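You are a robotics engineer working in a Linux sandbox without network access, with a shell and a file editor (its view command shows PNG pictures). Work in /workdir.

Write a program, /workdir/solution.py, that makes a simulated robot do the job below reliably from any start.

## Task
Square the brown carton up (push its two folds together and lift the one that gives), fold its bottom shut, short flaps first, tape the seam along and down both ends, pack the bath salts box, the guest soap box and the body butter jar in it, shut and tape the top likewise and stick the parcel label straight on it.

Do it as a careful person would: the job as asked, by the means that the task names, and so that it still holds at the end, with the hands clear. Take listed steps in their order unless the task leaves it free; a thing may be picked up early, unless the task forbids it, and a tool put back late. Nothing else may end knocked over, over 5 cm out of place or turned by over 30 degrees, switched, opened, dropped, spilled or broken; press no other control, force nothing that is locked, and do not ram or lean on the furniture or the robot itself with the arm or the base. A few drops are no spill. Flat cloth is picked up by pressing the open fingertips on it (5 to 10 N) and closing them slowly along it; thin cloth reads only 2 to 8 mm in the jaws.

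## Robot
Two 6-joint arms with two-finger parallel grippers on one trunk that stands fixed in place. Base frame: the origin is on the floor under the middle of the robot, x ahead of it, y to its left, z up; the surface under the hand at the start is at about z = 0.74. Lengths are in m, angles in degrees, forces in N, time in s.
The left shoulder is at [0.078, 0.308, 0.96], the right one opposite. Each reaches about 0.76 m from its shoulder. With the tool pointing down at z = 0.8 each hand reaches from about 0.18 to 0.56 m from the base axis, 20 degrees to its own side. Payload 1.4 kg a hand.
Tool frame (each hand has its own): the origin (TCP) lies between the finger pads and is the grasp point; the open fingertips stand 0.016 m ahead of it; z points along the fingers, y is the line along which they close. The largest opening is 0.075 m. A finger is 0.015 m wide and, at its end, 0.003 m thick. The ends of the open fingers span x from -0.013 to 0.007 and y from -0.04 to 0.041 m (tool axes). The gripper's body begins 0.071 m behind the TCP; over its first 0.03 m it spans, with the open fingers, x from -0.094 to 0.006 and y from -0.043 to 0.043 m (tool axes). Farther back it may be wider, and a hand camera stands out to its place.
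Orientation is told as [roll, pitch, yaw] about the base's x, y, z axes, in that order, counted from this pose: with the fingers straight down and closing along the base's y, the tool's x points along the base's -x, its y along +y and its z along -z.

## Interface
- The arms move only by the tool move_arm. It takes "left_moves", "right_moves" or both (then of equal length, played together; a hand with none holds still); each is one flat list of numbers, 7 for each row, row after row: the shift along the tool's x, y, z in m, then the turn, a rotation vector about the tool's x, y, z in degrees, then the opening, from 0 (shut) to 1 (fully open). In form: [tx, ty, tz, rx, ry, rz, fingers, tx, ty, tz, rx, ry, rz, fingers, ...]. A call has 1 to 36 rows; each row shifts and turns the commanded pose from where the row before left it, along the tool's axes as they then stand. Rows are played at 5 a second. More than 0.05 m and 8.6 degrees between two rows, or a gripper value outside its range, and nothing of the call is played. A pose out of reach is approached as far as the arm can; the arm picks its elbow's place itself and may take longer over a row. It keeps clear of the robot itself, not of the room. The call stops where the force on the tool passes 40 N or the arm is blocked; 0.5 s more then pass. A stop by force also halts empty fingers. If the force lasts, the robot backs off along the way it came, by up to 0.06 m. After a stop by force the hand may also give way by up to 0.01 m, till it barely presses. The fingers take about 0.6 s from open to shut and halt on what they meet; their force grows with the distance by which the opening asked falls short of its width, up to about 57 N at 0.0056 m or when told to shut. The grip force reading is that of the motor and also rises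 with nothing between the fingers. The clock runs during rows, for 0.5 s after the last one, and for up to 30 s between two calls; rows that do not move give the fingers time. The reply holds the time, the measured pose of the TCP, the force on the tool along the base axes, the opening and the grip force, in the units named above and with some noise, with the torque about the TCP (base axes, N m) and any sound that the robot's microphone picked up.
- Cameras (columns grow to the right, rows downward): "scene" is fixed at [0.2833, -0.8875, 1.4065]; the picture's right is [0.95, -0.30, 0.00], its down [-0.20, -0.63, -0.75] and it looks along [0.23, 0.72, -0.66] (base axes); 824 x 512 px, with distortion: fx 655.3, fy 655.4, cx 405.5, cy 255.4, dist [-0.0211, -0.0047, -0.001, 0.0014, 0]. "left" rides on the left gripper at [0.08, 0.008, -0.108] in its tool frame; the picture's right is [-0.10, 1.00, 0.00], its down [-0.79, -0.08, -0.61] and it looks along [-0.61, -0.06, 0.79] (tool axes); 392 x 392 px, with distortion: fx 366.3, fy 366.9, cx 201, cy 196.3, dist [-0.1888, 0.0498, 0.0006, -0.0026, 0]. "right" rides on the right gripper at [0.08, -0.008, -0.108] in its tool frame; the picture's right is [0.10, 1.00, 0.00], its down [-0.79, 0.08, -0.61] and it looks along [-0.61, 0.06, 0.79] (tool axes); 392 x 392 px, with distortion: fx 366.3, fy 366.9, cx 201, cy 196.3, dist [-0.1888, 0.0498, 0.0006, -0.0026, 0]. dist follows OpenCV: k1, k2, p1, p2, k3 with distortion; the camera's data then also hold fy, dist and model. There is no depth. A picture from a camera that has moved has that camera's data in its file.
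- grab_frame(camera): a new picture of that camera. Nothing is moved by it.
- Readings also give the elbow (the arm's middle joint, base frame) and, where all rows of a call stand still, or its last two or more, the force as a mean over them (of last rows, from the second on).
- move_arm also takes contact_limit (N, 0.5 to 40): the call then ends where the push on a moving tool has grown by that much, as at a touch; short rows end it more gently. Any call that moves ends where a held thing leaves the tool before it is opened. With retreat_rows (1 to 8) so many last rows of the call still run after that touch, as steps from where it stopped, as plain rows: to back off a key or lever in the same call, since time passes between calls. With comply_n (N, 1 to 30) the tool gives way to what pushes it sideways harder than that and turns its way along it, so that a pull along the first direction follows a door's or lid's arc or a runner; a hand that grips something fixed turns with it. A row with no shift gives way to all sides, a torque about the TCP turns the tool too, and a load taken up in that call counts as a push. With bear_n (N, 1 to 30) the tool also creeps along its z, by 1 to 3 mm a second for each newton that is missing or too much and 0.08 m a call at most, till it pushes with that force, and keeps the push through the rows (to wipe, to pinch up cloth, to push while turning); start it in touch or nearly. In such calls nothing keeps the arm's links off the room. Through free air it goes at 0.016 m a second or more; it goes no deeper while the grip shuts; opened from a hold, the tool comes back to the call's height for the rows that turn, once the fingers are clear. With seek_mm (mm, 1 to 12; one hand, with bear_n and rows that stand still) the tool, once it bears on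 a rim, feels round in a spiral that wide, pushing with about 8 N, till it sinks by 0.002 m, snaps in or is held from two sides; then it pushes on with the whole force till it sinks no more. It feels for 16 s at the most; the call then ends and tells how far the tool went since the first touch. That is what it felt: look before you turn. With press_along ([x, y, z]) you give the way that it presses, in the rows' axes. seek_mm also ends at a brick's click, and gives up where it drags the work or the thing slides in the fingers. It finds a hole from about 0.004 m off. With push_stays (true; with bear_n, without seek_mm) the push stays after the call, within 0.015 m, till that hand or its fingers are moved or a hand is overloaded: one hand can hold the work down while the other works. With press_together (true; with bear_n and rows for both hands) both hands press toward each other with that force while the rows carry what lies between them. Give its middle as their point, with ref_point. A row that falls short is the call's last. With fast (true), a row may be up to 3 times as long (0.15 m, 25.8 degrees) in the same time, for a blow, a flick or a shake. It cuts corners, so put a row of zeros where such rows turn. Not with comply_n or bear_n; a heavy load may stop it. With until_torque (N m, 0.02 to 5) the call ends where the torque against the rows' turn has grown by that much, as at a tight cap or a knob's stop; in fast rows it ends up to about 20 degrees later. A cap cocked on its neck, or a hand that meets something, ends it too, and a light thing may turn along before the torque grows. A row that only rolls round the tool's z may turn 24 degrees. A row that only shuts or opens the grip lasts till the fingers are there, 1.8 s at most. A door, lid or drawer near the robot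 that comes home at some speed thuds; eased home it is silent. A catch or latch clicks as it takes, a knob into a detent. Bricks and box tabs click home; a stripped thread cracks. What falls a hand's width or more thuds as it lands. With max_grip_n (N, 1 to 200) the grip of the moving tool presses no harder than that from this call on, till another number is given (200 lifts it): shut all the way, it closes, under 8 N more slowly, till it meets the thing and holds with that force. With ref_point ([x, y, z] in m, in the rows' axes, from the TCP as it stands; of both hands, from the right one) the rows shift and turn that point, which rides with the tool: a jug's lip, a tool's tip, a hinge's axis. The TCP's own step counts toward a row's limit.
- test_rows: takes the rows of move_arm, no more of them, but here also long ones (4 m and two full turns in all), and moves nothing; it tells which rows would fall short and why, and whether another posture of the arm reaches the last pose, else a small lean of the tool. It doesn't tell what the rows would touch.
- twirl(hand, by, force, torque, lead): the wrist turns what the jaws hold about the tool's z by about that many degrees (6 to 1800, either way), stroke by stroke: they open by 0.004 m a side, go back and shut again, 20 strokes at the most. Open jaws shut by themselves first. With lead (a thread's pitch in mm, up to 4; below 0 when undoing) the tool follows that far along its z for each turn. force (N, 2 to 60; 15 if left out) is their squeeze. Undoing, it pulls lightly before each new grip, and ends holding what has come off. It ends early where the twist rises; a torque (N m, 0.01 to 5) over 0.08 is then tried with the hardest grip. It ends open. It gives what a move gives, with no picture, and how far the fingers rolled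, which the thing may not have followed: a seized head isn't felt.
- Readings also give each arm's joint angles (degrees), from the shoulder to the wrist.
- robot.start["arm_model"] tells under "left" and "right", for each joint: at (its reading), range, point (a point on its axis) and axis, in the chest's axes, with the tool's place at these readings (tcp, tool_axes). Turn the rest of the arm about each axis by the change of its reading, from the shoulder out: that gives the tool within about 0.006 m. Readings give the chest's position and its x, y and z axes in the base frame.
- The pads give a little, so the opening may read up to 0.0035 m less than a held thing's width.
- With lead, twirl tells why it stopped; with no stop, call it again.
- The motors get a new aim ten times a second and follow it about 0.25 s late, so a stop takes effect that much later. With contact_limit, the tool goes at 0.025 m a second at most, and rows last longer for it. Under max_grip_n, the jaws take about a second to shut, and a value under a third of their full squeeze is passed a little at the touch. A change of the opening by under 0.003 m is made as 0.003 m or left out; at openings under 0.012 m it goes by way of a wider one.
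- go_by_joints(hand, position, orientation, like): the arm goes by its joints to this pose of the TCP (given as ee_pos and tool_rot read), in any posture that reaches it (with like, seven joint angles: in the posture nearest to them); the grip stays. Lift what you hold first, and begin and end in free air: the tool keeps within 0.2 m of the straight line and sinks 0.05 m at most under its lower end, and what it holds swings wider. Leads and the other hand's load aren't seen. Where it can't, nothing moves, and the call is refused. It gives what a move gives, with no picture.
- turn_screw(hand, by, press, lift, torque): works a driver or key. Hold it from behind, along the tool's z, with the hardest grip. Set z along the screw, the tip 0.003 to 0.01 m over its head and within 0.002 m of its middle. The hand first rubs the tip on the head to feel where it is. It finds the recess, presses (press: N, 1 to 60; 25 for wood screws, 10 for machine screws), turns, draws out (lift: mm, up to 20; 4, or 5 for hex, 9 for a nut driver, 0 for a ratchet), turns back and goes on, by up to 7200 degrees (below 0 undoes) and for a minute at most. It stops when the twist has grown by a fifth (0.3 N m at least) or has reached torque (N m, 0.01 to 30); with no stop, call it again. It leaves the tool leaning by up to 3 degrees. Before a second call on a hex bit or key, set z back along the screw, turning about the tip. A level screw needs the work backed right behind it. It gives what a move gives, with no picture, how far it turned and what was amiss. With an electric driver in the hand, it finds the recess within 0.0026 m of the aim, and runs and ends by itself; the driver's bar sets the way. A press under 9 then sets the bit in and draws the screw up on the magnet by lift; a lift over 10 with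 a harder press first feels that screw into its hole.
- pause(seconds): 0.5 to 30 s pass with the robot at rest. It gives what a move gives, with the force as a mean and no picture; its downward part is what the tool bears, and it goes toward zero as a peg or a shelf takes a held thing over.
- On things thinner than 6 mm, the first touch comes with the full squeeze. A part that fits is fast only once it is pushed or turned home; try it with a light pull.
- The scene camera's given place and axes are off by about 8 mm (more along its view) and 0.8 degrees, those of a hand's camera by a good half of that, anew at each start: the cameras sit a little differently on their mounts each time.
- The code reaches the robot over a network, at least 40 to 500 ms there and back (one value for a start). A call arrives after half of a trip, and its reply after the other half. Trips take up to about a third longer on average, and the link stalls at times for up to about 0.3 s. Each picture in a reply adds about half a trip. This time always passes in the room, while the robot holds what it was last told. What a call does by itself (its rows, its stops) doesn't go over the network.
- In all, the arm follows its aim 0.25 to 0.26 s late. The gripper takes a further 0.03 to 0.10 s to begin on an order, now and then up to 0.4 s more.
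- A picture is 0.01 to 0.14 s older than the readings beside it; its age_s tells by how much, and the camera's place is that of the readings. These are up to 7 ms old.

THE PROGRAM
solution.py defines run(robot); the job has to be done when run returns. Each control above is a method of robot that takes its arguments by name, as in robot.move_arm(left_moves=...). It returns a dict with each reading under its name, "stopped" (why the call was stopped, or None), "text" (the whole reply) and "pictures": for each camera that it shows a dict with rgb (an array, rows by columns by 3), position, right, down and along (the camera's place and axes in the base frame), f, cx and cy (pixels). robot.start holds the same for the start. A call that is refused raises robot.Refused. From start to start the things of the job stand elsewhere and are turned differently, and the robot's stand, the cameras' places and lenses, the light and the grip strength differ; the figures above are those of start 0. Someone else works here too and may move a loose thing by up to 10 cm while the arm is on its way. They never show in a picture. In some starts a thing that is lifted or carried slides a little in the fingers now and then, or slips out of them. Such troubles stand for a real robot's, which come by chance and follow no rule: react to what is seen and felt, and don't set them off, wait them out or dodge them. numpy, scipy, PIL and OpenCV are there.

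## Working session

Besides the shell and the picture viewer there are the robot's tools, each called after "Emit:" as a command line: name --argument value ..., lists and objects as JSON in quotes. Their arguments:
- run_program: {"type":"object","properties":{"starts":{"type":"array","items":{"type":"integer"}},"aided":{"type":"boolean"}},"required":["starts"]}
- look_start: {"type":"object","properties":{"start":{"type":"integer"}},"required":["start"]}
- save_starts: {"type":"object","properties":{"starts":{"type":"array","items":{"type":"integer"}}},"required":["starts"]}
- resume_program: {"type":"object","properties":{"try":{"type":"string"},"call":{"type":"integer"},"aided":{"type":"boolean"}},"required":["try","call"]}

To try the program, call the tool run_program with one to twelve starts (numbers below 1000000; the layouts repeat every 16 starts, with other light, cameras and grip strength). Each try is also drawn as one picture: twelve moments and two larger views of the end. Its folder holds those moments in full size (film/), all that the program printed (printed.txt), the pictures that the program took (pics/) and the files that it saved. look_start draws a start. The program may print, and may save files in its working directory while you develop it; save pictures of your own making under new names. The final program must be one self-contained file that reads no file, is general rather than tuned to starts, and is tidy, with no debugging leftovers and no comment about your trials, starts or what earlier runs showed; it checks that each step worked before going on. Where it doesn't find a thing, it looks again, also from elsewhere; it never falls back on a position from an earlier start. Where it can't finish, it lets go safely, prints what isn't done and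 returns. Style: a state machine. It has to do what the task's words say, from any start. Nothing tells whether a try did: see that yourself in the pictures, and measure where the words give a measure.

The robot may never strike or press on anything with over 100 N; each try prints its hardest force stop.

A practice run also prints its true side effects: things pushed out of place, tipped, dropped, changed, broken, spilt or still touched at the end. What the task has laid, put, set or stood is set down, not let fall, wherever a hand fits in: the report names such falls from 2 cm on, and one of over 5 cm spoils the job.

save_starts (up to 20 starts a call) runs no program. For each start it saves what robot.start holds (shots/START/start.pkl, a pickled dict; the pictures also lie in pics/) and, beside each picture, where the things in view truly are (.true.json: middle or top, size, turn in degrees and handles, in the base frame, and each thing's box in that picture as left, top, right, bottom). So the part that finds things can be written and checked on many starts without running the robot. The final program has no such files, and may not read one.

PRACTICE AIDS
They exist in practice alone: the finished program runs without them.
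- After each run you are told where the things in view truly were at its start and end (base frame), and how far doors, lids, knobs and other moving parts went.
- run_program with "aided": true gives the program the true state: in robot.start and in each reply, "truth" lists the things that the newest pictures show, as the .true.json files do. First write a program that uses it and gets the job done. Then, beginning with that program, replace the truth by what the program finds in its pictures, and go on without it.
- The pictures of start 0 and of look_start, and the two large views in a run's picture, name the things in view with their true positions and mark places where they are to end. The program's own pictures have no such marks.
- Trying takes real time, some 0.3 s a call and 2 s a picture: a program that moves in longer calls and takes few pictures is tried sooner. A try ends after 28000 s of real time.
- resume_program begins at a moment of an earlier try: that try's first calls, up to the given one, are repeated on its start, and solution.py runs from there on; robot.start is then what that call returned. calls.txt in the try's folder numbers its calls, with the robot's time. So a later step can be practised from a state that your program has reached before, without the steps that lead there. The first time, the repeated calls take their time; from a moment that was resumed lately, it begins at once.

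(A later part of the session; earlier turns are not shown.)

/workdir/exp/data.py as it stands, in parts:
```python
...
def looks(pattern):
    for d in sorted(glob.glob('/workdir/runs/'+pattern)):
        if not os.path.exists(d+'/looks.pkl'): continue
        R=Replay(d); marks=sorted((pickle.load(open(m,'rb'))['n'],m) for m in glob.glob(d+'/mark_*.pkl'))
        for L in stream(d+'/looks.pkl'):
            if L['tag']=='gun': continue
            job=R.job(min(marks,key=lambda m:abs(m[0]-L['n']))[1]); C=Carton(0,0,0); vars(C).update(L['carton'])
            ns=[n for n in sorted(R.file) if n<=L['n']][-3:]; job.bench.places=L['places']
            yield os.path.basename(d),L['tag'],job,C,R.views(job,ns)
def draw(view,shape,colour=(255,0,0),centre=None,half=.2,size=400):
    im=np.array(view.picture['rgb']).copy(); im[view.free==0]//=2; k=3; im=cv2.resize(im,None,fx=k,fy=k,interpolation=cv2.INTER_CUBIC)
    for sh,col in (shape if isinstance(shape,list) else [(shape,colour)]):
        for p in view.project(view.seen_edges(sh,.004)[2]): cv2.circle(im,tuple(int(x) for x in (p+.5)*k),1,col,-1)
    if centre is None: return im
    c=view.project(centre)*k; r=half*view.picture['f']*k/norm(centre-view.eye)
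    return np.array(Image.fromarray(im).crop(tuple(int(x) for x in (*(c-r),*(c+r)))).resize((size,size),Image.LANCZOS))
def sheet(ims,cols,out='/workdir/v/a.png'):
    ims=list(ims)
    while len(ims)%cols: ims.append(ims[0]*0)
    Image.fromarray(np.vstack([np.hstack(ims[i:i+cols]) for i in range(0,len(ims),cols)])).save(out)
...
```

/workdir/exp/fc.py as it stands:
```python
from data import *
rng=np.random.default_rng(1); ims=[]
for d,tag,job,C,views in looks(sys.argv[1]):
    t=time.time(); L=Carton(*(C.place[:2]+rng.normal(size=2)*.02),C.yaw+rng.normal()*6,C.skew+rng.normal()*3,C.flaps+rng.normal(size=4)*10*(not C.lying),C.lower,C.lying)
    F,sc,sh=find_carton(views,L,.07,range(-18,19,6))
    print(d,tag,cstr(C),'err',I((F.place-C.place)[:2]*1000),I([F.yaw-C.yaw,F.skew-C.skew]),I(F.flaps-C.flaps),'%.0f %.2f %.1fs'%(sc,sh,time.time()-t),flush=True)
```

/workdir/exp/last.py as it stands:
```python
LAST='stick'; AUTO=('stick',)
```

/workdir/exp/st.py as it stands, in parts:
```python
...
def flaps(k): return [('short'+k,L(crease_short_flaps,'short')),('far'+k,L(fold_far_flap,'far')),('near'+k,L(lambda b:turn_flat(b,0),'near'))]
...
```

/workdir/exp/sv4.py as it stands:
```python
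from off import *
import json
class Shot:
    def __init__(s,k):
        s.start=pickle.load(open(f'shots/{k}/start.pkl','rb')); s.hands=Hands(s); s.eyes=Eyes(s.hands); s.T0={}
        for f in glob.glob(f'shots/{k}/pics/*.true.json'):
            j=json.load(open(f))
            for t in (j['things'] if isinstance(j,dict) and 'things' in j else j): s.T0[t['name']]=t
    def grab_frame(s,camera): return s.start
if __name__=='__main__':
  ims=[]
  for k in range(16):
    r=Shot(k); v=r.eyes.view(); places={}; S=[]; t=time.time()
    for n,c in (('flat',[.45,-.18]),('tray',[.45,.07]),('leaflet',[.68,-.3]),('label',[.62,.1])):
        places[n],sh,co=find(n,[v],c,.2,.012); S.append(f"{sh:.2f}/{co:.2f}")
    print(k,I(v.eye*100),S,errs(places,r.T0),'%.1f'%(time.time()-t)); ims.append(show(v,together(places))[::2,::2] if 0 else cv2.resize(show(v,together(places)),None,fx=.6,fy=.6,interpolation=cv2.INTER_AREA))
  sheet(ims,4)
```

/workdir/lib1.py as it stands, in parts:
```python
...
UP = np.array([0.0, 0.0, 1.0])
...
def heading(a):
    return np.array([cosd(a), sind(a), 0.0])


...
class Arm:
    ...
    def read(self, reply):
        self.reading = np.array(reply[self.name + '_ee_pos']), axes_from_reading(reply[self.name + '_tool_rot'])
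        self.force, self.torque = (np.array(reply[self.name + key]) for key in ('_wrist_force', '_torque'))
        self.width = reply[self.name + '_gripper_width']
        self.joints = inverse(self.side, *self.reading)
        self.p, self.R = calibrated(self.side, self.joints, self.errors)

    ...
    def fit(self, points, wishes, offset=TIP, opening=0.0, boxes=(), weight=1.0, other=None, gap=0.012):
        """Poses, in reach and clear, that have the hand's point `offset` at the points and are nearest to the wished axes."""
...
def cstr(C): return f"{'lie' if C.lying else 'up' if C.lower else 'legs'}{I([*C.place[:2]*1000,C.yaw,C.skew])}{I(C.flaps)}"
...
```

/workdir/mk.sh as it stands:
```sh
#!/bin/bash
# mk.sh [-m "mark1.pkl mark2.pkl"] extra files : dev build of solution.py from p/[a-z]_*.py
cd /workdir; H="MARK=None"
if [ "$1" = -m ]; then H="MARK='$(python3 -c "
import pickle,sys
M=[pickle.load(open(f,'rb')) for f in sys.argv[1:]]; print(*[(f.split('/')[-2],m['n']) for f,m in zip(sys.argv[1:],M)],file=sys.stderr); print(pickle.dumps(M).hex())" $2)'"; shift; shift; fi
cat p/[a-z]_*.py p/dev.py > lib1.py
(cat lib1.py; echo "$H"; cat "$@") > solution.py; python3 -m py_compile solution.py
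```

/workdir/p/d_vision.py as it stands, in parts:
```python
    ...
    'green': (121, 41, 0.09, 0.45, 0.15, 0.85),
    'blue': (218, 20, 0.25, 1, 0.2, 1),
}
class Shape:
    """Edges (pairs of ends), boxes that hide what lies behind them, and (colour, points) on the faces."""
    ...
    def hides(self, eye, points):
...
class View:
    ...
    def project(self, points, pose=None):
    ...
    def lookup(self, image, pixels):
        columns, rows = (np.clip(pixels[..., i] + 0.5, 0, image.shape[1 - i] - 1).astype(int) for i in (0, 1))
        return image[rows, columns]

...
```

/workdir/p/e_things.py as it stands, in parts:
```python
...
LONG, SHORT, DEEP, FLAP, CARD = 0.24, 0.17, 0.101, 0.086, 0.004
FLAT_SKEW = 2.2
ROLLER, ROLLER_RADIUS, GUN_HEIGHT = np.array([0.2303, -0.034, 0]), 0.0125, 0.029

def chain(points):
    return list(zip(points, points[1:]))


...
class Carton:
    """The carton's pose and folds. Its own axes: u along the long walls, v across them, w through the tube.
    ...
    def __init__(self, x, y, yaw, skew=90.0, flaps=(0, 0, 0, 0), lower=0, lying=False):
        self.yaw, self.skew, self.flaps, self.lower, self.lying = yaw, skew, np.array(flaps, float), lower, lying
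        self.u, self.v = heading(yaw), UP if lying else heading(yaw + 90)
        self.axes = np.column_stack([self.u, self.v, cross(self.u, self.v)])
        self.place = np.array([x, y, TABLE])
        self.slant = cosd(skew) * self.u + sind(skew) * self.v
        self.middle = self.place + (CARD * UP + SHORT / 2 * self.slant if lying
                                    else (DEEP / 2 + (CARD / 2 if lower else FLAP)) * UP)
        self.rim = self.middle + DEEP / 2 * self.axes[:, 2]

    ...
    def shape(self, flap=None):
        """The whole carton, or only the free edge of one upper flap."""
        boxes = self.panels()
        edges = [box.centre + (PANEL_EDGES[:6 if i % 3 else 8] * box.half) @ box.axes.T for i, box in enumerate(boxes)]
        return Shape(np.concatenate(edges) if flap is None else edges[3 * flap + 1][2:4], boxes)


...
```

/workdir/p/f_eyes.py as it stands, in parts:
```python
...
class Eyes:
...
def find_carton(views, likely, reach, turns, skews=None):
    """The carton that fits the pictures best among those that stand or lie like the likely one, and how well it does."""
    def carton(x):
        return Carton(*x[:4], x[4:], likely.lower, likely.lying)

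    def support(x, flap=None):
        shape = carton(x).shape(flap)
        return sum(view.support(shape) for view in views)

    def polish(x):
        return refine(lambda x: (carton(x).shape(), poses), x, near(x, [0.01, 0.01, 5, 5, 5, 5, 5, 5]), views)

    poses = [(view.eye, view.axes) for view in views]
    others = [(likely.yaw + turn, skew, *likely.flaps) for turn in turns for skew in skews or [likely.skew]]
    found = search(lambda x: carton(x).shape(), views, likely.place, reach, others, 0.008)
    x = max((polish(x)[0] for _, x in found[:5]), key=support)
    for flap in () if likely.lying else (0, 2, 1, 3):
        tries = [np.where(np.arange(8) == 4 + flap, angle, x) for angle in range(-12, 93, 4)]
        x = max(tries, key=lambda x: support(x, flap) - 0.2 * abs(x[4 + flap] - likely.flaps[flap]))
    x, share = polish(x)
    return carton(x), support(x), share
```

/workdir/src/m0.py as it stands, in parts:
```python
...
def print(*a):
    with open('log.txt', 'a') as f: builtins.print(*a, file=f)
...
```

```bash
cd /workdir && cat p/b_kinematics.py exp/plan.py crop.py
```

```text
# ---------------------------------------------------------------- the arms' shape and reach

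LEFT, RIGHT = 1, -1
UPPER_ARM, FOREARM, FOREARM_BEND, WRIST = 0.264, 0.2522, 13.76, 0.074
TCP_FROM_WRIST = np.array([0.044, 0.0, 0.1663])
JOINT_LOW = np.array([-90.0, -25, 30, -88, 2, -118])
JOINT_HIGH = np.array([100.0, 118, 155, 88, 178, 118])
JOINT_WEIGHTS = np.array([2, 2, 1.5, 1, 1, 0.6])
JOINT_STIFFNESS = np.array([300, 350, 250, 15, 14.5, 15])
TIP = np.array([0.0, 0.0, 0.016])
PLATFORM, MAST = Box([0, 0, 0.8], 0, [0.175, 0.44, 0.09]), Box([-0.09, 0, 1.3], 0, [0.14, 0.13, 0.5])
FINGER = np.array([(0.006, 0.0205, -0.045), (0.006, 0.0068, -0.0127), (0.005, 0.0025, 0.016), (0.004, 0, 0.016),
                   (-0.009, 0, 0.014), (-0.042, 0, -0.035)])
FOREARM_BALLS = 6
ARM_ERRORS = 27


def arm_base(side):
    return np.array([0.06, 0.3 * side, 0.96])


def inverse(side, p, R):
    """The six joint angles for a tool pose, or for many; beyond reach they run past their limits."""
    w, x, z = (p - R @ TCP_FROM_WRIST - arm_base(side)).T, R[..., 0].T, R[..., 2].T
    azimuth = np.arctan2(w[1], w[0])
    c, s = np.cos(azimuth), np.sin(azimuth)
    pitch, swing = np.arctan2(c * z[0] + s * z[1], z[2]) % math.tau, np.arcsin(np.clip(c * z[1] - s * z[0], -1, 1))
    r, h = np.hypot(w[0], w[1]) - 0.02 - WRIST * np.sin(pitch), w[2] - WRIST * np.cos(pitch)
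    stretch = (r * r + h * h - UPPER_ARM ** 2 - FOREARM ** 2) / (2 * UPPER_ARM * FOREARM)
    bend = np.arccos(np.clip(stretch, -1, 0.995))
    shoulder = np.arctan2(r, h) - np.arctan2(FOREARM * np.sin(bend), UPPER_ARM + FOREARM * np.cos(bend))
    out, lateral = c * x[0] + s * x[1], c * x[1] - s * x[0]
    roll = np.arctan2(np.cos(swing) * lateral - np.sin(swing) * (out * np.sin(pitch) + x[2] * np.cos(pitch)),
                      out * np.cos(pitch) - x[2] * np.sin(pitch))
    joints = [-side * azimuth, shoulder, bend - 3.5 * np.maximum(stretch - 0.995, 0), pitch - bend - shoulder,
              side * swing, -side * roll]
    return np.degrees(joints).T + [0, 0, FOREARM_BEND, -FOREARM_BEND, 90, 0]


def forward(side, joints):
    """Tool places, tool axes, and elbow, wrist pitch, wrist yaw and wrist motor places for rows of joint angles."""
    q = np.radians(np.atleast_2d(joints)).T[..., None]
    azimuth, pitch, swing, roll = -side * q[0], q[1] + q[2] + q[3], side * (q[4] - math.pi / 2), -side * q[5]
    out = np.hstack([np.cos(azimuth), np.sin(azimuth), 0 * azimuth])
    lateral = np.hstack([-np.sin(azimuth), np.cos(azimuth), 0 * azimuth])

    def link(a):
        return out * np.sin(a) + UP * np.cos(a)

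    elbow = arm_base(side) + 0.02 * out + UPPER_ARM * link(q[1])
    wrist = elbow + FOREARM * link(q[1] + q[2] - math.radians(FOREARM_BEND))
    along, behind = link(pitch), link(pitch + math.pi / 2)
    z = np.cos(swing) * along + np.sin(swing) * lateral
    y0 = np.cos(swing) * lateral - np.sin(swing) * along
    R = np.stack([np.cos(roll) * behind + np.sin(roll) * y0, np.cos(roll) * y0 - np.sin(roll) * behind, z], -1)
    yaw_axis = wrist + WRIST * along
    return yaw_axis + R @ TCP_FROM_WRIST, R, (elbow, wrist, yaw_axis, yaw_axis - 0.058 * behind)


def bending(side, joints):
    """How the joints may stand off their readings: one row of angles for each unknown of the calibration."""
    p, R, (_, wrist, yaw_axis, motor) = forward(side, joints)
    hand = p[0] + R[0] @ [-0.035, 0, -0.11]
    out = heading(-side * joints[0])
    levers = [0, (wrist[0] - arm_base(side)) @ out / 0.3, 0, (hand - wrist[0]) @ out / 0.12,
              side * unit(yaw_axis[0] - motor[0]) @ cross(hand - yaw_axis[0], UP) / 0.08, 0]
    angles = np.radians(joints - (JOINT_LOW + JOINT_HIGH) / 2)
    return np.vstack([2 * np.eye(6), 0.6 * np.diag(np.sin(angles)), 0.6 * np.diag(np.cos(angles)),
                      0.6 * np.diag(levers)[[1, 3, 4]]])


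def calibrated(side, joints, errors):
    """The tool's true pose at these joint readings; the last six errors shift and turn the tool itself."""
    p, R, _ = forward(side, joints + errors[:-6] @ bending(side, joints))
    return p[0] + R[0] @ (0.005 * errors[-6:-3]), R[0] @ rot(0.4 * errors[-3:])


def give(side, joints, force, at):
    """By how much the soft joints give way to a force on this point of the hand."""
    places, axes, _ = forward(side, joints + np.degrees(1e-3 * np.eye(7, 6, -1)))
    work = (places + axes @ at) @ force
    return np.degrees(1e3 * (work[1:] - work[0]) / JOINT_STIFFNESS)


def slack(joints):
    return np.minimum(joints - JOINT_LOW, JOINT_HIGH - joints)


def hand_balls(opening, tips=True):
    """Rows of (x, y, z, radius) in tool axes that outline the hand."""
    gap = 0.0375 * opening
    slices = ((0.016, 0.003, -0.008), (-0.005, 0.010, -0.027), (-0.03, 0.019, -0.05), (-0.055, 0.028, -0.07))
    balls = [(x, s * (gap + thick), z, 0) for z, thick, back in slices[0 if tips else 2:]
             for s in (-1, 1) for x in (0.006, back)]
    balls += [(-0.094, s * (gap + 0.012), -0.056, 0) for s in (-1, 1)]
    balls += [(x, y, z, 0) for x in (0.006, -0.044, -0.094) for y in (-0.045, 0, 0.045) for z in (-0.06, -0.09)]
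    balls += [(-0.044, 0, -0.12, 0.032), (-0.044, 0, -0.16, 0.032)]
    balls += [(0.025, 0, -0.12, 0.005), (0.055, 0, -0.12, 0.005), (0.093, 0, -0.124, 0.02)]
    return np.array(balls)


def arm_parts(side, p, R, opening):
    """The arm as convex pieces: (points, radius) each."""
    elbow, wrist, yaw_axis, motor = (place[0] for place in forward(side, inverse(side, p, R))[2])
    finger = np.vstack([FINGER, (0.006, 0, -0.07), (0.006, 0.03, -0.07), (-0.07, 0, -0.07), (-0.07, 0.03, -0.07)])
    finger = finger + [0, 0.0375 * opening, 0]
    slab = np.array([(x, y, z) for x in (-0.094, 0.006) for y in (-0.05, 0.05) for z in (-0.062, -0.09)])
    hand = [(finger, 0.003), (finger * [1, -1, 1], 0.003), (slab, 0.002), ([(-0.044, 0, -0.11), (-0.044, 0, -0.17)], 0.04),
            ([(0, 0, -0.12), (0.093, 0, -0.124)], 0.022)]
    limbs = [([wrist, yaw_axis, motor], 0.05), ([elbow, wrist], 0.05), ([arm_base(side), elbow], 0.055)]
    return [(p + np.array(points) @ R.T, radius) for points, radius in hand] + [(np.array(a), r) for a, r in limbs]


def arm_balls(side, joints, hand):
    """Centres and radii of balls along the forearm, the wrist and the hand, for rows of joint angles."""
    p, R, (elbow, wrist, yaw_axis, motor) = forward(side, joints)
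    shares = np.linspace(0, 1, FOREARM_BALLS)[:, None]
    limbs = [elbow[:, None] + shares * (wrist - elbow)[:, None], np.stack([(wrist + yaw_axis) / 2, yaw_axis, motor], 1)]
    centres = np.concatenate(limbs + [p[:, None] + hand[:, :3] @ R.transpose(0, 2, 1)], 1)
    return centres, np.concatenate([[0.035] * FOREARM_BALLS, [0.04, 0.04, 0.035], hand[:, 3]])


def arm_gap(ours, other):
    """Each of our balls' distance from the other arm's, less the room that the robot keeps between its arms."""
    (centres, radii), theirs = ours, other[0][0]
    squared = (centres ** 2).sum(-1)[..., None] + (theirs ** 2).sum(-1) - 2 * centres @ theirs.T
    forearm = (np.arange(len(radii)) < FOREARM_BALLS)[:, None] | (np.arange(len(theirs)) < FOREARM_BALLS)
    return (np.sqrt(np.maximum(squared, 0)) - other[1] - np.where(forearm, 0.045, 0.015)).min(-1) - radii


def clearance(side, joints, hand, boxes, other=None):
    """Each ball's distance from the table, the robot, the boxes and the other arm's balls."""
    centres, radii = arm_balls(side, joints, hand)
    d = np.min([centres[..., 2] - TABLE] + [box.distance(centres) for box in (PLATFORM, MAST, *boxes)], 0) - radii
    upper, beyond = centres[:, :1] - arm_base(side), centres[:, FOREARM_BALLS:] - arm_base(side)
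    beside = beyond - upper * np.clip((beyond * upper).sum(-1, keepdims=True) / UPPER_ARM ** 2, -0.3, 1)
    d[:, FOREARM_BALLS:] = np.minimum(d[:, FOREARM_BALLS:], np.linalg.norm(beside, axis=-1) - radii[FOREARM_BALLS:] - 0.04)
    return d if other is None else np.minimum(d, arm_gap((centres, radii), other))


def shadow(side, joints, eye, points):
    """For rows of joint angles: the share of the points that the arm hides from the eye."""
    centres, _ = arm_balls(side, joints, np.array([(-0.044, 0, -0.14, 0), (-0.044, 0, -0.07, 0), (0, 0, -0.03, 0)]))
    rays = (points - eye) / np.linalg.norm(points - eye, axis=1, keepdims=True)
    along = np.clip((centres - eye) @ rays.T, 0, np.linalg.norm(points - eye, axis=1))
    return (((centres - eye) ** 2).sum(-1)[..., None] - along ** 2 < 0.06 ** 2).any(1).mean(1)


def plan_route(side, start, goal, hand, boxes, other):
    """Joint way points from start to goal that keep clear, and by how much they fail to."""
    shares = np.linspace(0, 1, 9)[1:, None]
    ends = clearance(side, np.array([start, goal]), hand, boxes, other)
    end_places = arm_balls(side, np.array([start, goal]), hand)[0]

    def judge(vias):
        knots = np.concatenate([np.tile(start, (len(vias), 1, 1)), vias, np.tile(goal, (len(vias), 1, 1))], 1)
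        legs = np.diff(knots, axis=1)
        joints = (knots[:, :-1, None] + shares * legs[:, :, None]).reshape(-1, 6)
        places = arm_balls(side, joints, hand)[0]
        need = np.minimum(0.035, (ends[:, None] + 0.3 * np.linalg.norm(places - end_places[:, None], axis=-1)).min(0))
        room = clearance(side, joints, hand, boxes, other)
        lack = np.maximum(need - room, 0).max(1).reshape(len(vias), -1)
        hit = np.maximum(np.minimum(need - 0.01, 0.008) - room, 0).max(1).reshape(len(vias), -1)
        length = np.linalg.norm(legs * JOINT_WEIGHTS, axis=-1).sum(1)
        return length + 2000 * lack.sum(1) + 20000 * hit.sum(1), hit.max(1), lack.max(1)

    best = (start + np.array([[1 / 3], [2 / 3]]) * (goal - start))[None]
    scores = judge(best)
    if scores[2][0] > 0.003:
        random = np.random.default_rng(0)
        for spread in (35, 30, 20, 14, 9, 6, 4):
            noise = random.normal(size=(40, 2, 6)) + random.normal(size=(40, 1, 6))
            tries = best[random.integers(len(best), size=40)] + noise * spread * [0.4, 0.5, 0.6, 0.7, 0.6, 0.6]
            tries = np.concatenate([best, np.clip(tries, JOINT_LOW + 6, JOINT_HIGH - 6)])
            scores = judge(tries)
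            order = np.argsort(scores[0])[:4]
            best, scores = tries[order], [s[order] for s in scores]
    return [*best[0], goal], scores[1][0]


"""offline feasibility of the stages on all layouts: plan.py stage[,stage] [layouts]"""
from sv4 import *
import lib1,os
GUN={6:(.448,-.587,-7),9:(.467,-.641,17),13:(.536,-.665,-24),4:(.459,-.489,-1),14:(.541,-.62,0)}
LEAF={0:(725,-257,2),1:(740,-300,10),2:(725,-182,-14),3:(674,-252,0),4:(714,-206,6),5:(726,-240,0),6:(671,-212,-5),7:(636,-242,0),8:(750,-266,-5),9:(708,-350,-14),10:(674,-176,6),11:(730,-215,-10),12:(676,-323,5),13:(755,-390,8),14:(728,-285,0),15:(729,-287,0)}
class Fake:
    class Refused(Exception): pass
    def __init__(s,k):
        s.start=pickle.load(open(f'shots/{k}/start.pkl','rb')); s.t=0; s.bad=[]
        s.P={h:[np.array(s.start[h+'_ee_pos']),axes_from_reading(s.start[h+'_tool_rot'])] for h in('left','right')}; s.w={'left':.075,'right':.075}; s.n=0
    def r(s):
        r=dict(s.start,text='',time=s.t,stopped=None)
        for h,(p,R) in s.P.items(): r[h+'_ee_pos']=p; r[h+'_tool_rot']=Rotation.from_matrix(R@DOWN).as_euler('xyz',degrees=True); r[h+'_gripper_width']=s.w[h]
        return r
    def move_arm(s,left_moves=None,right_moves=None,**k):
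        s.n+=1; worst={}
        for i in range(int(len(left_moves or right_moves)//7*(.3 if 'contact_limit' in k else 1))):
            for h,m,sd in(('left',left_moves,1),('right',right_moves,-1)):
                if m: row=np.array(m[7*i:7*i+7]); p,R=s.P[h]; s.P[h]=[p+R@row[:3],R@rot(row[3:6])]; s.w[h]=max(row[6]*.075,getattr(s,'held',.003))
            J={sd:inverse(sd,*s.P[h]) for h,sd in(('left',1),('right',-1))}
            for h,sd in(('left',1),('right',-1)):
                for key,val in ((f'slack{slack(J[sd]).argmin()}',slack(J[sd]).min()-1),('room',1000*clearance(sd,J[sd],hand_balls(s.w[h]/.075,False),s.bench.boxes('carton','gun') if s.bench.homes else []).min()-3)): worst[h[0]+key]=min(worst.get(h[0]+key,0),val)
            worst['arms']=min(worst.get('arms',0),1000*clearance(1,J[1],hand_balls(s.w['left']/.075,False),[],arm_balls(-1,J[-1],hand_balls(s.w['right']/.075))).min()+5)
        s.bad+=[f'#{s.n}{k}{v:.0f}' for k,v in worst.items() if v<-.5]; s.t+=len(left_moves or right_moves)/35+0.8; return dict(s.r(),stopped='touch' if 'contact_limit' in k else None)
    def grab_frame(s,camera): return s.r()
    def pause(s,seconds): s.t+=seconds; return s.r()
def setup(k):
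    T=Shot(k).T0; rb=Fake(k); job=Job(rb); b=rb.bench=job.bench
    tray=true_place('tray',T) if TN['tray'] in T else np.array([*{0:(.49,.06),8:(.5,.1)}[k],-90.]); g=GUN.get(k,(tray[0]+.04,tray[1]-.66,0))
    OFF={'salts':(0,.05),'soap':(-.042,-.045),'jar':(.055,-.045)}; b.places={n:true_place(n,T) if TN[n] in T else tray+rot(tray[2]*UP)@[*OFF[n],0] for n in('salts','soap','jar','label')}; b.places.update(tray=tray,leaflet=np.array(LEAF[k])*[.001,.001,1],gun=np.array([*(np.array([*g[:2],0])+rot(g[2]*UP)@[-.0885,-.017,0])[:2],g[2]]))
    b.homes=dict(b.places); b.carton=Carton(*true_place('flat',T),skew=FLAT_SKEW,lying=True); return rb,job,b
def look(b): b.eyes.look(b.carton.rim if not b.carton.lying else b.carton.middle,b.boxes(),(b.hands.right,b.hands.left))
def up(b,room,flaps,lower=0,skew=90,yaw=-90): b.carton=Carton(*b.work_place(room,float(os.environ.get('NEAR',.45))),yaw,skew,flaps,lower)
def prep(b,name,lower):
    c=b.carton
    if name=='stand_up': b.carton=Carton(*(c.place+.045*c.u)[:2],c.yaw,86,lying=True)
    if name=='lay': up(b,.2,(90,90,90,90))
    if name=='rise': b.carton=Carton(*b.work_place(.2),-90,lower=90,lying=True)
    if name=='crease_short_flaps': up(b,.155,(0,0,0,0),lower,80)
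    if name=='trap_short_flaps': up(b,.155,(0,60,0,60),lower)
    if name=='far': up(b,.155,(0,60,0,60),lower)
    if name=='near': up(b,.155,(0,88,50,88),lower)
    if name=='hold_shut': up(b,.155,(50,88,50,88),lower)
    if name in('tape','spins'): up(b,.155,(45,88,45,88) if name=='tape' else (90,)*4,lower)
    if name=='packing': up(b,max(.18,b.work_place(0)[1]+.23),(0,0,0,0),90)
    if name=='flip': up(b,.2,(90,)*4)
    if name=='slide': up(b,.13,(0,0,0,0),lower,yaw=-102)
lib1.rise=lambda b:tip_over(b,b.work_place(.155)); lib1.lay=lambda b:tip_over(b,b.work_place(.2))
lib1.far=fold_far_flap; lib1.near=lambda b:turn_flat(b,0); lib1.slide=lambda b:shift(b,b.work_place(.155))
def tape(b):
    rb=b.hands.robot; rb.held=.022; pick_gun(b,False); r=gun_rest(b); lib1.log('rest',I((r-b.homes['gun'])*[1000,1000,1]),I(r*[1000,1000,1]),'leaflet %.0f'%(1000*(min(x.distance(SHAPES['gun'].placed(*r).edges[:,0]).min() for x in SHAPES['leaflet'].placed(*b.places['leaflet']).solids))))
    put_gun(b,r); pick_gun(b,True); bring_gun(b); hold_shut(b); lay_strip(b); let_go(b); put_gun(b,r); pick_gun(b,False); put_gun(b,b.homes['gun'])
def spins(b): spin(b,b.work_place(.2)); spin(b,b.work_place(.2))
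def packing(b):
    rb=b.hands.robot; rb.held=.049
    for n in ('jar','soap','salts'):
        for i in range(3):
            b.hands.left.idle=b.hands.right.idle=True
            if pack(b,n): break
lib1.packing=packing; lib1.flip=lambda b:turn_over(b,b.work_place(.17))
lib1.tape=tape; lib1.spins=spins
if __name__=='__main__':
  for name in sys.argv[1].split(','):
    print(name); name,_,lower=name.partition(':')
    for k in map(int,sys.argv[2:]) if sys.argv[2:] else range(16):
        rb,job,b=setup(k); out=[]; lib1.log=lambda *a:a[0] in('gap','fork','slant','lean','gunwidth','width','   roller') or out.append(' '.join(map(str,a))); prep(b,name,int(lower or 0)); t=time.time(); look(b); rb.bad=[]; rb.n=0
        try: getattr(lib1,name)(b)
        except Trouble as e: out.append(f'TROUBLE#{rb.n} {e}')
        if rb.bad or out: print(' ',k,*rb.bad,*out,'%.0fs'%(time.time()-t))
#!/usr/bin/env python3
"""crop.py cam x,y,z half cols size [slice] : crops round a base-frame point from the last run's pictures"""
import sys; from tools import *
cam=sys.argv[1]; P=np.array(eval(sys.argv[2])); half=float(sys.argv[3]); cols=int(sys.argv[4]); S=int(sys.argv[5])
d=os.environ.get('RUN') or sorted(glob.glob('/workdir/runs/*'))[-1]; fs=sorted(glob.glob(f'{d}/pics/*{cam}.png'),key=lambda f:int(os.path.basename(f).split('_')[0]))
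fs=eval('fs['+(sys.argv[6] if len(sys.argv)>6 else '1:')+']'); ims=[]
for f in fs:
    c=load(f); x,y=proj(c,P); r=half*c['f']/((P-c['position'])@c['along'])
    im=Image.fromarray(c['rgb']).crop((int(x-r),int(y-r*.75),int(x+r),int(y+r*.75))).resize((S,int(S*.75)),Image.BICUBIC)
    if cam!='scene': im=im.rotate(180)
    D=ImageDraw.Draw(im); D.rectangle((0,0,26,11),fill='black'); D.text((2,0),os.path.basename(f).split('_')[0],fill='yellow'); ims.append(np.array(im))
while len(ims)%cols: ims.append(ims[0]*0)
save(np.vstack([np.hstack(ims[i:i+cols]) for i in range(0,len(ims),cols)]),os.environ.get('OUT','v/a.png'))
```

```bash
cd /workdir && ls runs | tail -40 | tr '\n' ' '; for d in runs/082_start6 runs/082_start5 runs/081_start13 runs/08[0-2]_start9; do echo "-- $d"; awk '/^== square/{f=1} /^MARK square/{f=0} f' $d/log.txt | cut -c1-150 | head -16; done
```

```text
069_start8 070_start13 070_start3 070_start5 070_start6 071_start13 071_start6 071_start9 072_start13 072_start5 072_start6 073_start5 074_start5 075_start5 076_start5 077_start5 078_start13 079_start13 080_start13 081_start13 082_start5 082_start6 082_start9 083_start5 084_start6 085_start5 086_start6 087_start6 088_start5 089_start5 090_start5 091_start5 092_start5 093_start5 094_start5 095_start5 096_start5 097_start5 098_start5 099_start5 -- runs/082_start6
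== square
#82 L(359,-45,755)e(-3,4,1)f(0,0,2)w0 lie(378,-182,-92,2)(0,0,0,0) 
#83 R(351,-486,842)e(-1,2,-1)f(6,-2,0)w0 lie(378,-182,-92,2)(0,0,0,0) 
#84 R(347,-485,758)e(-5,4,0)f(0,-2,1)w0 lie(378,-182,-92,2)(0,0,0,0) 
#86 L(361,-50,754)e(-1,0,0)f(1,1,4)w0 R(352,-489,757)e(-1,0,0)f(1,-1,1)w0 lie(378,-182,-92,2)(0,0,0,0) 
#87 L(355,-44,739)e(3,-8,12)f(-4,15,28)w0 R(352,-489,744)e(0,0,2)f(0,0,3)w0 lie(378,-182,-92,2)(0,0,0,0) 
#88 L(355,-46,740)e(-4,9,1)f(-6,17,21)w0 R(351,-457,758)e(9,-25,0)f(3,-8,-3)w0 lie(381,-169,-93,2)(0,0,0,0) 
gap 0.0014592298560706651
#89 L(355,-47,741)e(-10,21,-9)f(-2,12,21)w0 R(361,-423,846)e(9,-20,4)f(0,-8,0)w0 lie(384,-169,-92,39)(0,0,0,0) 
gap 0.00682206150535386
#90 L(357,-97,751)e(-5,9,-11)f(-4,6,2)w0 R(365,-304,907)e(2,-9,14)f(-3,-2,8)w0 lie(384,-221,-92,109)(0,0,0,0) 
#91 L(316,103,948)e(4,-1,-3)f(-2,-1,-4)w0 lie(383,-222,-92,106)(0,0,0,0) 
#92 R(364,-240,863)e(0,-12,17)f(-2,-8,8)w0 lie(382,-230,-92,135)(0,0,0,0) 
#94 R(363,-359,967)e(2,-2,0)f(0,1,-3)w0 lie(382,-231,-92,87)(0,0,0,0) 
#96 R(276,-174,1015)e(-4,-2,1)f(0,-1,2)w75 lie(382,-231,-92,86)(0,0,0,0) 
#97 L(356,8,1038)e(0,-1,-4)f(-5,2,0)w75 lie(382,-231,-92,86)(0,0,0,0) 
-- runs/082_start5
== square
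#83 L(494,-27,756)e(-5,3,2)f(-2,1,2)w0 lie(513,-163,-93,2)(0,0,0,0) 
#84 R(477,-465,758)e(-3,5,0)f(-1,-1,1)w0 lie(513,-163,-93,2)(0,0,0,0) 
#86 L(499,-30,754)e(0,1,0)f(-8,3,4)w0 R(478,-468,755)e(-3,1,-3)f(5,-2,-1)w0 lie(513,-163,-93,2)(0,0,0,0) 
#87 L(497,-28,736)e(6,-8,10)f(-4,4,11)w0 R(479,-469,745)e(-2,1,2)f(0,1,3)w0 lie(513,-163,-93,2)(0,0,0,0) 
#88 L(496,-31,738)e(2,5,1)f(0,8,10)w0 R(481,-437,758)e(5,-23,-2)f(1,-8,-3)w0 lie(516,-151,-94,2)(0,0,0,0) 
gap -0.00319020979018253
#89 L(497,-31,739)e(-2,16,-8)f(-6,10,4)w0 R(489,-404,845)e(3,-22,2)f(4,-9,0)w0 lie(518,-152,-93,38)(0,0,0,0) 
gap 0.0039301173149411395
#90 L(495,-79,753)e(-1,7,-8)f(-6,5,2)w0 R(496,-284,907)e(1,-8,15)f(-6,-3,6)w0 lie(517,-200,-92,110)(0,0,0,0) 
#91 L(464,124,951)e(9,0,-1)f(1,-1,-3)w0 lie(516,-201,-92,107)(0,0,0,0) 
#92 R(499,-220,863)e(1,-11,17)f(-7,-8,7)w0 lie(518,-207,-92,135)(0,0,0,0) 
#94 R(494,-341,966)e(3,-2,-1)f(7,3,1)w0 lie(518,-208,-92,86)(0,0,0,0) 
#96 R(417,-149,1011)e(-2,0,-2)f(2,0,-1)w75 lie(518,-208,-92,85)(0,0,0,0) 
#97 L(478,21,1073)e(-1,0,-2)f(-5,2,1)w75 lie(518,-208,-92,85)(0,0,0,0) 
LOOK lying lie(518,-208,-92,85)(0,0,0,0)
-- runs/081_start13
== square
#90 L(503,-145,755)e(-1,0,1)f(-3,3,3)w0 lie(545,-273,-81,2)(0,0,0,0) 
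#91 R(570,-579,761)e(-4,0,3)f(-2,1,3)w0 lie(545,-273,-81,2)(0,0,0,0) 
#93 L(503,-144,752)e(-1,0,-2)f(1,-1,0)w0 R(579,-582,762)e(4,-2,4)f(2,-1,0)w0 lie(545,-273,-81,2)(0,0,0,0) 
#95 L(499,-140,738)e(7,-9,17)f(-8,10,16)w0 R(583,-583,753)e(8,-3,9)f(2,-1,1)w0 lie(545,-273,-81,2)(0,0,0,0) 
#97 L(499,-141,741)e(-2,10,4)f(3,4,13)w0 R(573,-549,751)e(15,-31,-5)f(1,-10,-3)w0 lie(544,-257,-82,2)(0,0,0,0) 
gap 0.004040781563059426
#99 L(499,-143,741)e(-5,22,-5)f(2,5,13)w0 R(572,-544,770)e(19,-40,1)f(-5,-7,1)w0 lie(545,-257,-81,2)(0,0,0,0) 
#101 L(499,-144,742)e(-7,34,-14)f(-12,22,12)w0 R(575,-547,777)e(28,-58,4)f(-3,-14,2)w0 lie(543,-257,-82,2)(0,0,0,0) 
#103 L(499,-145,743)e(-9,46,-24)f(4,10,11)w0 R(571,-541,773)e(30,-66,0)f(2,-17,2)w0 lie(544,-257,-82,13)(0,0,0,0) 
#105 L(499,-146,743)e(-10,55,-32)f(-3,18,10)w0 R(575,-541,780)e(39,-78,1)f(-5,-18,3)w0 lie(544,-257,-82,14)(0,0,0,0) 
#107 L(499,-147,744)e(-10,63,-40)f(-7,25,12)w0 R(570,-531,784)e(39,-80,0)f(6,-25,4)w0 lie(545,-257,-82,17)(0,0,0,0) 
#109 L(499,-145,743)e(-8,46,-24)f(4,9,13)w0 R(574,-528,806)e(34,-63,3)f(2,-19,2)w0 lie(546,-257,-81,25)(0,0,0,0) 
#111 L(500,-143,742)e(-8,23,-10)f(-4,10,9)w0 R(573,-512,842)e(15,-25,2)f(9,-12,3)w0 lie(548,-256,-80,38)(0,0,0,0) 
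gap 0.00592260296844932
#113 L(500,-142,743)e(-8,20,-9)f(5,1,8)w0 R(570,-483,873)e(12,-16,3)f(12,-8,3)w0 lie(549,-256,-80,53)(0,0,0,0) 
-- runs/082_start9
== square
#83 L(358,-142,754)e(-2,1,0)f(1,0,3)w0 lie(394,-271,-84,2)(0,0,0,0) 
#84 R(402,-580,759)e(-6,-1,2)f(0,0,1)w0 lie(394,-271,-84,2)(0,0,0,0) 
#86 L(361,-143,754)e(0,0,0)f(0,0,2)w0 R(407,-580,757)e(-1,0,-1)f(0,1,2)w0 lie(394,-271,-84,2)(0,0,0,0) 
#87 L(355,-138,741)e(6,-12,18)f(-8,13,30)w0 R(403,-573,744)e(-5,7,2)f(-2,1,14)w0 lie(394,-271,-84,2)(0,0,0,0) 
#88 L(355,-140,744)e(-2,9,5)f(-7,14,27)w0 R(405,-548,754)e(17,-31,-3)f(5,-13,-3)w0 lie(396,-258,-84,2)(0,0,0,0) 
gap 0.0006280913380182218
#89 L(359,-147,747)e(-6,19,-7)f(3,-1,1)w0 R(408,-554,776)e(16,-67,-63)f(-4,1,0)w0 lie(398,-263,-84,6)(0,0,0,0) stopped in row 9 (left hand): F at 40 N
TROUBLE square stopped in row 9 (left hand): the force on the tool passed its limit at 40 N (the readings are from after the stop); the commanded pose
MARK trouble 89
```

```bash
cd /workdir && python3 - <<'E'
import re
s=open('p/f_eyes.py').read()
s=s.replace('''    x = max((polish(x)[0] for _, x in found[:5]), key=support)
    for flap in () if likely.lying else (0, 2, 1, 3):
        tries = [np.where(np.arange(8) == 4 + flap, angle, x) for angle in range(-12, 93, 4)]
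        x = max(tries, key=lambda x: support(x, flap) - 0.2 * abs(x[4 + flap] - likely.flaps[flap]))
    x, share = polish(x)
    return carton(x), support(x), share
''','''    x = first = max((polish(x)[0] for _, x in found[:5]), key=support)
    for flap in () if likely.lying else (0, 2, 1, 3):
        tries = [np.where(np.arange(8) == 4 + flap, angle, x) for angle in range(-12, 93, 4)]
        x = max(tries, key=lambda x: support(x, flap) - 0.2 * abs(x[4 + flap] - likely.flaps[flap]))
    x, share = max(map(polish, (x, first, np.array([*first[:3], 90, 90, 90, 90, 90]))), key=lambda fit: support(fit[0]))
    return carton(x), support(x), share
''')
open('p/f_eyes.py','w').write(s)
E
./mk.sh exp/st.py exp/last.py; python3 -W ignore exp/fc.py "09*" | cut -c5-
```

```text
start5 far lie(572,-122,-97,88)(1,59,-3,58) err (6,-4) (0,0) (1,5,-10,-3) 160 0.68 0.9s
start5 far legs(487,-157,-89,90)(-1,87,44,86) err (1,-1) (0,0) (1,-3,0,-1) 708 0.77 1.3s
start5 near legs(483,-160,-90,90)(45,87,43,87) err (1,-1) (0,-1) (1,-2,0,0) 483 0.80 1.2s
start5 taped legs(501,-126,-81,91)(90,90,90,90) err (3,0) (0,0) (0,0,0,0) 504 0.77 1.1s
start5 taped legs(484,-158,-89,90)(90,90,90,90) err (2,1) (0,0) (-2,2,0,2) 299 0.71 1.2s
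start5 spun legs(460,-196,-17,90)(90,90,90,90) err (1,0) (1,-1) (0,0,-1,0) 264 0.64 1.2s
start5 spun legs(469,-197,-92,90)(90,90,90,90) err (2,1) (0,0) (-2,2,1,2) 229 0.68 1.2s
start5 taped legs(472,-196,-92,90)(90,90,90,90) err (1,-1) (0,1) (-63,-2,-28,-50) 117 0.46 1.1s
start5 lay up(502,-196,-92,90)(1,1,0,-1) err (2,-1) (1,0) (0,-1,0,-1) 521 0.76 1.2s
start5 rise lie(461,-148,-91,90)(90,90,90,90) err (-1,1) (0,0) (-4,0,-4,0) 294 0.77 1.0s
start5 flip up(442,-147,-95,90)(0,1,0,-1) err (2,-1) (1,-1) (0,-1,0,0) 513 0.75 1.3s
start5 packed up(442,-147,-95,90)(0,1,0,-1) err (0,0) (1,0) (0,-1,-1,-1) 574 0.77 1.3s
start5 packed up(442,-147,-95,90)(0,1,0,-1) err (2,-2) (0,0) (2,-2,1,0) 461 0.73 1.2s
start5 packed up(442,-147,-95,90)(0,1,0,-1) err (1,0) (1,-1) (0,-1,0,0) 509 0.69 1.3s
start5 shift up(444,-146,-94,90)(0,1,0,-1) err (0,-1) (0,1) (0,-1,-1,0) 496 0.75 1.3s
start5 short up(444,-146,-94,90)(0,62,0,56) err (3,0) (0,1) (-2,0,2,1) 488 0.71 1.3s
start5 far up(457,-147,-94,91)(0,85,44,88) err (0,-1) (0,0) (0,-2,1,-1) 540 0.85 1.2s
start5 near up(458,-147,-93,90)(44,88,44,88) err (1,-2) (0,1) (-1,-2,2,0) 432 0.82 1.2s
start5 taped up(458,-147,-93,90)(90,90,89,90) err (2,0) (0,1) (0,0,3,0) 328 0.77 1.2s
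start5 spun up(462,-194,-13,91)(88,90,90,90) err (1,0) (0,0) (0,0,-2,0) 280 0.77 1.2s
start5 spun up(455,-195,-89,91)(88,90,90,90) err (2,0) (0,0) (-1,0,0,0) 160 0.67 1.1s
start5 taped up(455,-195,-89,91)(89,90,90,90) err (2,-1) (0,1) (-60,2,-26,2) 207 0.57 1.2s
```

```bash
cd /workdir && cat > exp/fd.py <<'E'
from data import *
ims=[]
for d,tag,job,C,views in looks(sys.argv[1]):
    if tag!='taped': continue
    F,sc,sh=find_carton(views,C,.07,range(-18,19,6)); print(d,cstr(C),cstr(F),sc,[round(v.support(C.shape())) for v in views],[round(v.support(F.shape())) for v in views])
    if F.flaps.min()<70: ims+=[draw(v,F.shape(),centre=C.rim,half=.2,size=420) for v in views]
sheet(ims,3)
E
python3 -W ignore exp/fd.py "09[37]*"
```

```text
093_start5 legs(484,-158,-89,90)(90,90,90,90) legs(485,-157,-89,90)(88,90,90,90) 298.85577 [179, 46, 23] [178, 51, 70]
093_start5 legs(472,-196,-92,90)(90,90,90,90) legs(473,-197,-93,91)(27,88,62,88) 130.1597 [154, -25, -29] [170, -11, -28]
097_start5 up(458,-147,-93,90)(90,90,89,90) up(460,-147,-93,91)(90,90,90,90) 358.20303 [118, 142, 42] [123, 126, 110]
097_start5 up(455,-195,-89,91)(89,90,90,90) up(433,-197,-89,91)(87,90,88,90) 219.93799 [108, 30, -6] [124, 57, 39]
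```

View /workdir/v/a.png

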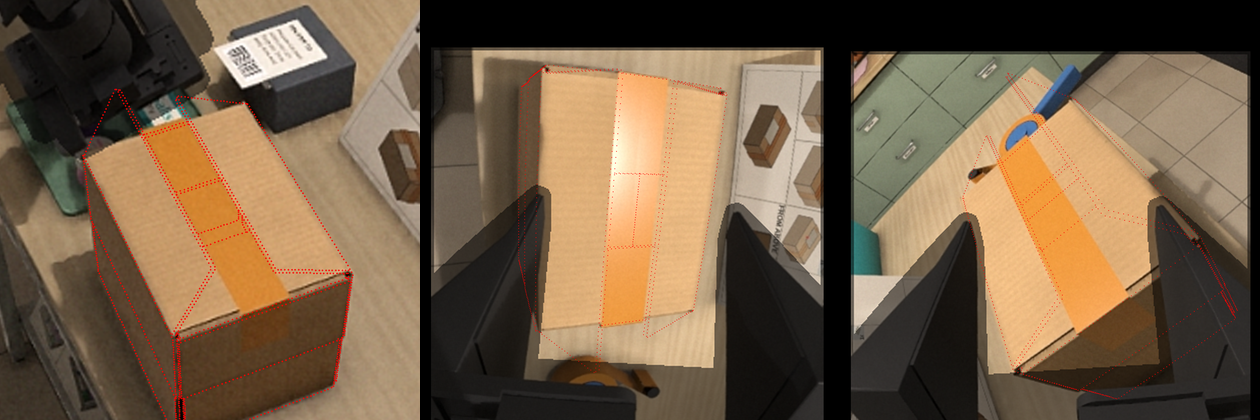

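```bash
cd /workdir && python3 - <<'E'
s=open('p/e_things.py').read()
s=s.replace('''        self.u, self.v = heading(yaw), UP if lying else heading(yaw + 90)
''','''        self.shut = min(flaps) > 89
        self.u, self.v = heading(yaw), UP if lying else heading(yaw + 90)
''')
s=s.replace('''        """The whole carton, or only the free edge of one upper flap."""
''','''        """The whole carton, or only the free edge of one upper flap. Only tape keeps the flaps shut, so then that shows."""
''')
s=s.replace('''        return Shape(np.concatenate(edges) if flap is None else edges[3 * flap + 1][2:4], boxes)
''','''        if flap is not None:
            return Shape(edges[3 * flap + 1][2:4], boxes)
        if self.shut:
            edges[1::3] = [chain(self.rim + (SEAM + [0, side, 0]) @ self.axes.T) for side in (-TAPE / 2, TAPE / 2)] * 2
        return Shape(np.concatenate(edges), boxes)
''')
s=s.replace('''FLAT_SKEW = 2.2
''','''FLAT_SKEW, TAPE = 2.2, 0.048
SEAM = np.array([(-0.125, 0, -0.035), (-0.125, 0, 0.003), (0.125, 0, 0.003), (0.125, 0, -0.035)])
''')
open('p/e_things.py','w').write(s)
s=open('p/d_vision.py').read()
s=s.replace("""    'blue': (218""","""    'orange': (30, 12, 0.62, 1, 0.2, 1),
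    'blue': (218""")
open('p/d_vision.py','w').write(s)
s=open('exp/data.py').read()
s=s.replace("vars(C).update(L['carton'])","c=L['carton']; C=Carton(*c['place'][:2],c['yaw'],c['skew'],[90]*4 if min(c['flaps'])>84 else c['flaps'],c['lower'],c['lying'])")
open('exp/data.py','w').write(s)
E
cat > exp/fd.py <<'E'
from data import *
rng=np.random.default_rng(1)
for d,tag,job,C,views in looks(sys.argv[1]):
    if tag not in('taped','spun','near','label'): continue
    L=Carton(*(C.place[:2]+rng.normal(size=2)*.02),C.yaw+rng.normal()*6,90,(45,88,45,88) if rng.random()<.5 else (90,)*4,C.lower,C.lying)
    F,sc,sh=find_carton(views,L,.07,range(-18,19,6)); print(d[:3],tag,cstr(C),cstr(F),round(sc),'%.2f'%sh)
    if not F.shut: continue
    for v in views:
        hsv=cv2.cvtColor(np.minimum(v.rgb/255,1),cv2.COLOR_RGB2HSV); out=[]
        for u,z in((-.125,-.025),(-.08,.003),(.08,.003),(.125,-.025)):
            P=F.rim+np.array([(u,0,z),(u,.05,z),(u,-.05,z)])@F.axes.T; ok=~F.shape().hides(v.eye,P)&(v.lookup(v.free,v.project(P))>0)
            h=v.lookup(hsv,v.project(P)); out.append(' '.join(f'{a[0]:.0f}/{a[1]*100:.0f}/{a[2]*100:.0f}' if o else '-' for a,o in zip(h[:2],ok)))
        print('      ',' | '.join(out))
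E
./mk.sh exp/st.py exp/last.py; python3 -W ignore exp/fd.py "09[1-9]*"
```

```text
091 near legs(483,-160,-90,90)(45,87,43,87) legs(484,-161,-90,89)(46,85,43,87) 482 0.80
092 taped legs(501,-126,-81,91)(90,90,90,90) legs(504,-126,-80,91)(89,92,89,92) 497 0.75
093 taped legs(484,-158,-89,90)(90,90,90,90) legs(485,-158,-89,90)(90,90,90,90) 269 0.67
       - - | 31/49/65 31/47/76 | 31/77/83 32/48/79 | 28/77/41 29/58/37
       - - | 32/44/71 32/45/80 | 29/60/89 32/45/81 | - -
       31/53/37 33/53/39 | 31/43/97 31/45/96 | 32/74/100 31/46/95 | - -
093 spun legs(460,-196,-17,90)(90,90,90,90) legs(461,-196,-16,89)(90,90,90,90) 308 0.71
       30/55/68 43/36/45 | 31/77/81 32/46/79 | 30/47/70 31/46/82 | - -
       28/64/45 30/46/40 | 29/34/99 32/45/88 | 31/47/70 32/45/90 | - -
       27/47/53 30/44/45 | 31/74/98 31/45/96 | 32/43/86 32/45/99 | - -
093 spun legs(469,-197,-92,90)(90,90,90,90) legs(471,-196,-92,90)(90,90,90,90) 210 0.71
       - - | 31/79/82 32/46/81 | 31/44/80 30/46/83 | 29/58/34 29/59/35
       - - | 29/60/96 31/45/89 | 32/44/73 31/44/91 | - -
       29/66/44 32/54/36 | 30/49/99 31/46/93 | 31/45/74 32/45/94 | - -
093 taped legs(472,-196,-92,90)(90,90,90,90) legs(474,-197,-93,91)(90,90,90,90) 290 0.64
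       - - | 31/78/82 31/45/80 | 31/75/84 31/46/82 | 27/74/38 31/59/34
       - - | 29/40/100 32/45/89 | 30/69/95 32/45/90 | - -
       30/67/38 31/54/36 | 31/72/95 32/46/94 | 31/75/96 32/46/95 | - -
097 near up(458,-147,-93,90)(44,88,44,88) up(459,-148,-94,91)(44,86,45,88) 459 0.83
097 taped up(458,-147,-93,90)(90,90,90,90) up(461,-147,-93,91)(90,92,89,41) 300 0.70
097 spun up(462,-194,-13,91)(90,90,90,90) up(463,-193,-13,92)(90,90,90,90) 297 0.79
       28/62/38 29/52/40 | 30/77/77 30/47/75 | 31/45/77 32/46/74 | - -
       28/56/50 31/46/39 | 54/4/100 31/44/86 | 32/46/67 32/44/85 | - -
       28/43/56 30/46/40 | 31/79/67 32/45/91 | 31/60/39 32/46/90 | - -
097 spun up(455,-195,-89,91)(90,90,90,90) up(456,-196,-89,92)(90,90,90,90) 225 0.71
       - - | 31/79/77 32/46/75 | 30/46/71 33/46/77 | 29/57/37 30/59/36
       28/52/40 - | 40/12/100 32/44/85 | 32/47/68 32/44/84 | - -
       28/67/43 31/58/33 | 30/61/93 32/46/85 | 31/44/79 32/45/87 | - -
097 taped up(455,-195,-89,91)(90,90,90,90) up(456,-196,-89,92)(90,90,90,90) 340 0.75
       - - | 31/78/77 31/47/75 | 30/75/79 32/46/77 | 28/74/41 30/59/37
       28/43/78 - | 33/20/98 33/44/84 | 30/62/89 32/44/83 | - -
       29/68/48 31/56/38 | 31/62/100 32/45/96 | 32/74/99 31/45/97 | - -
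```

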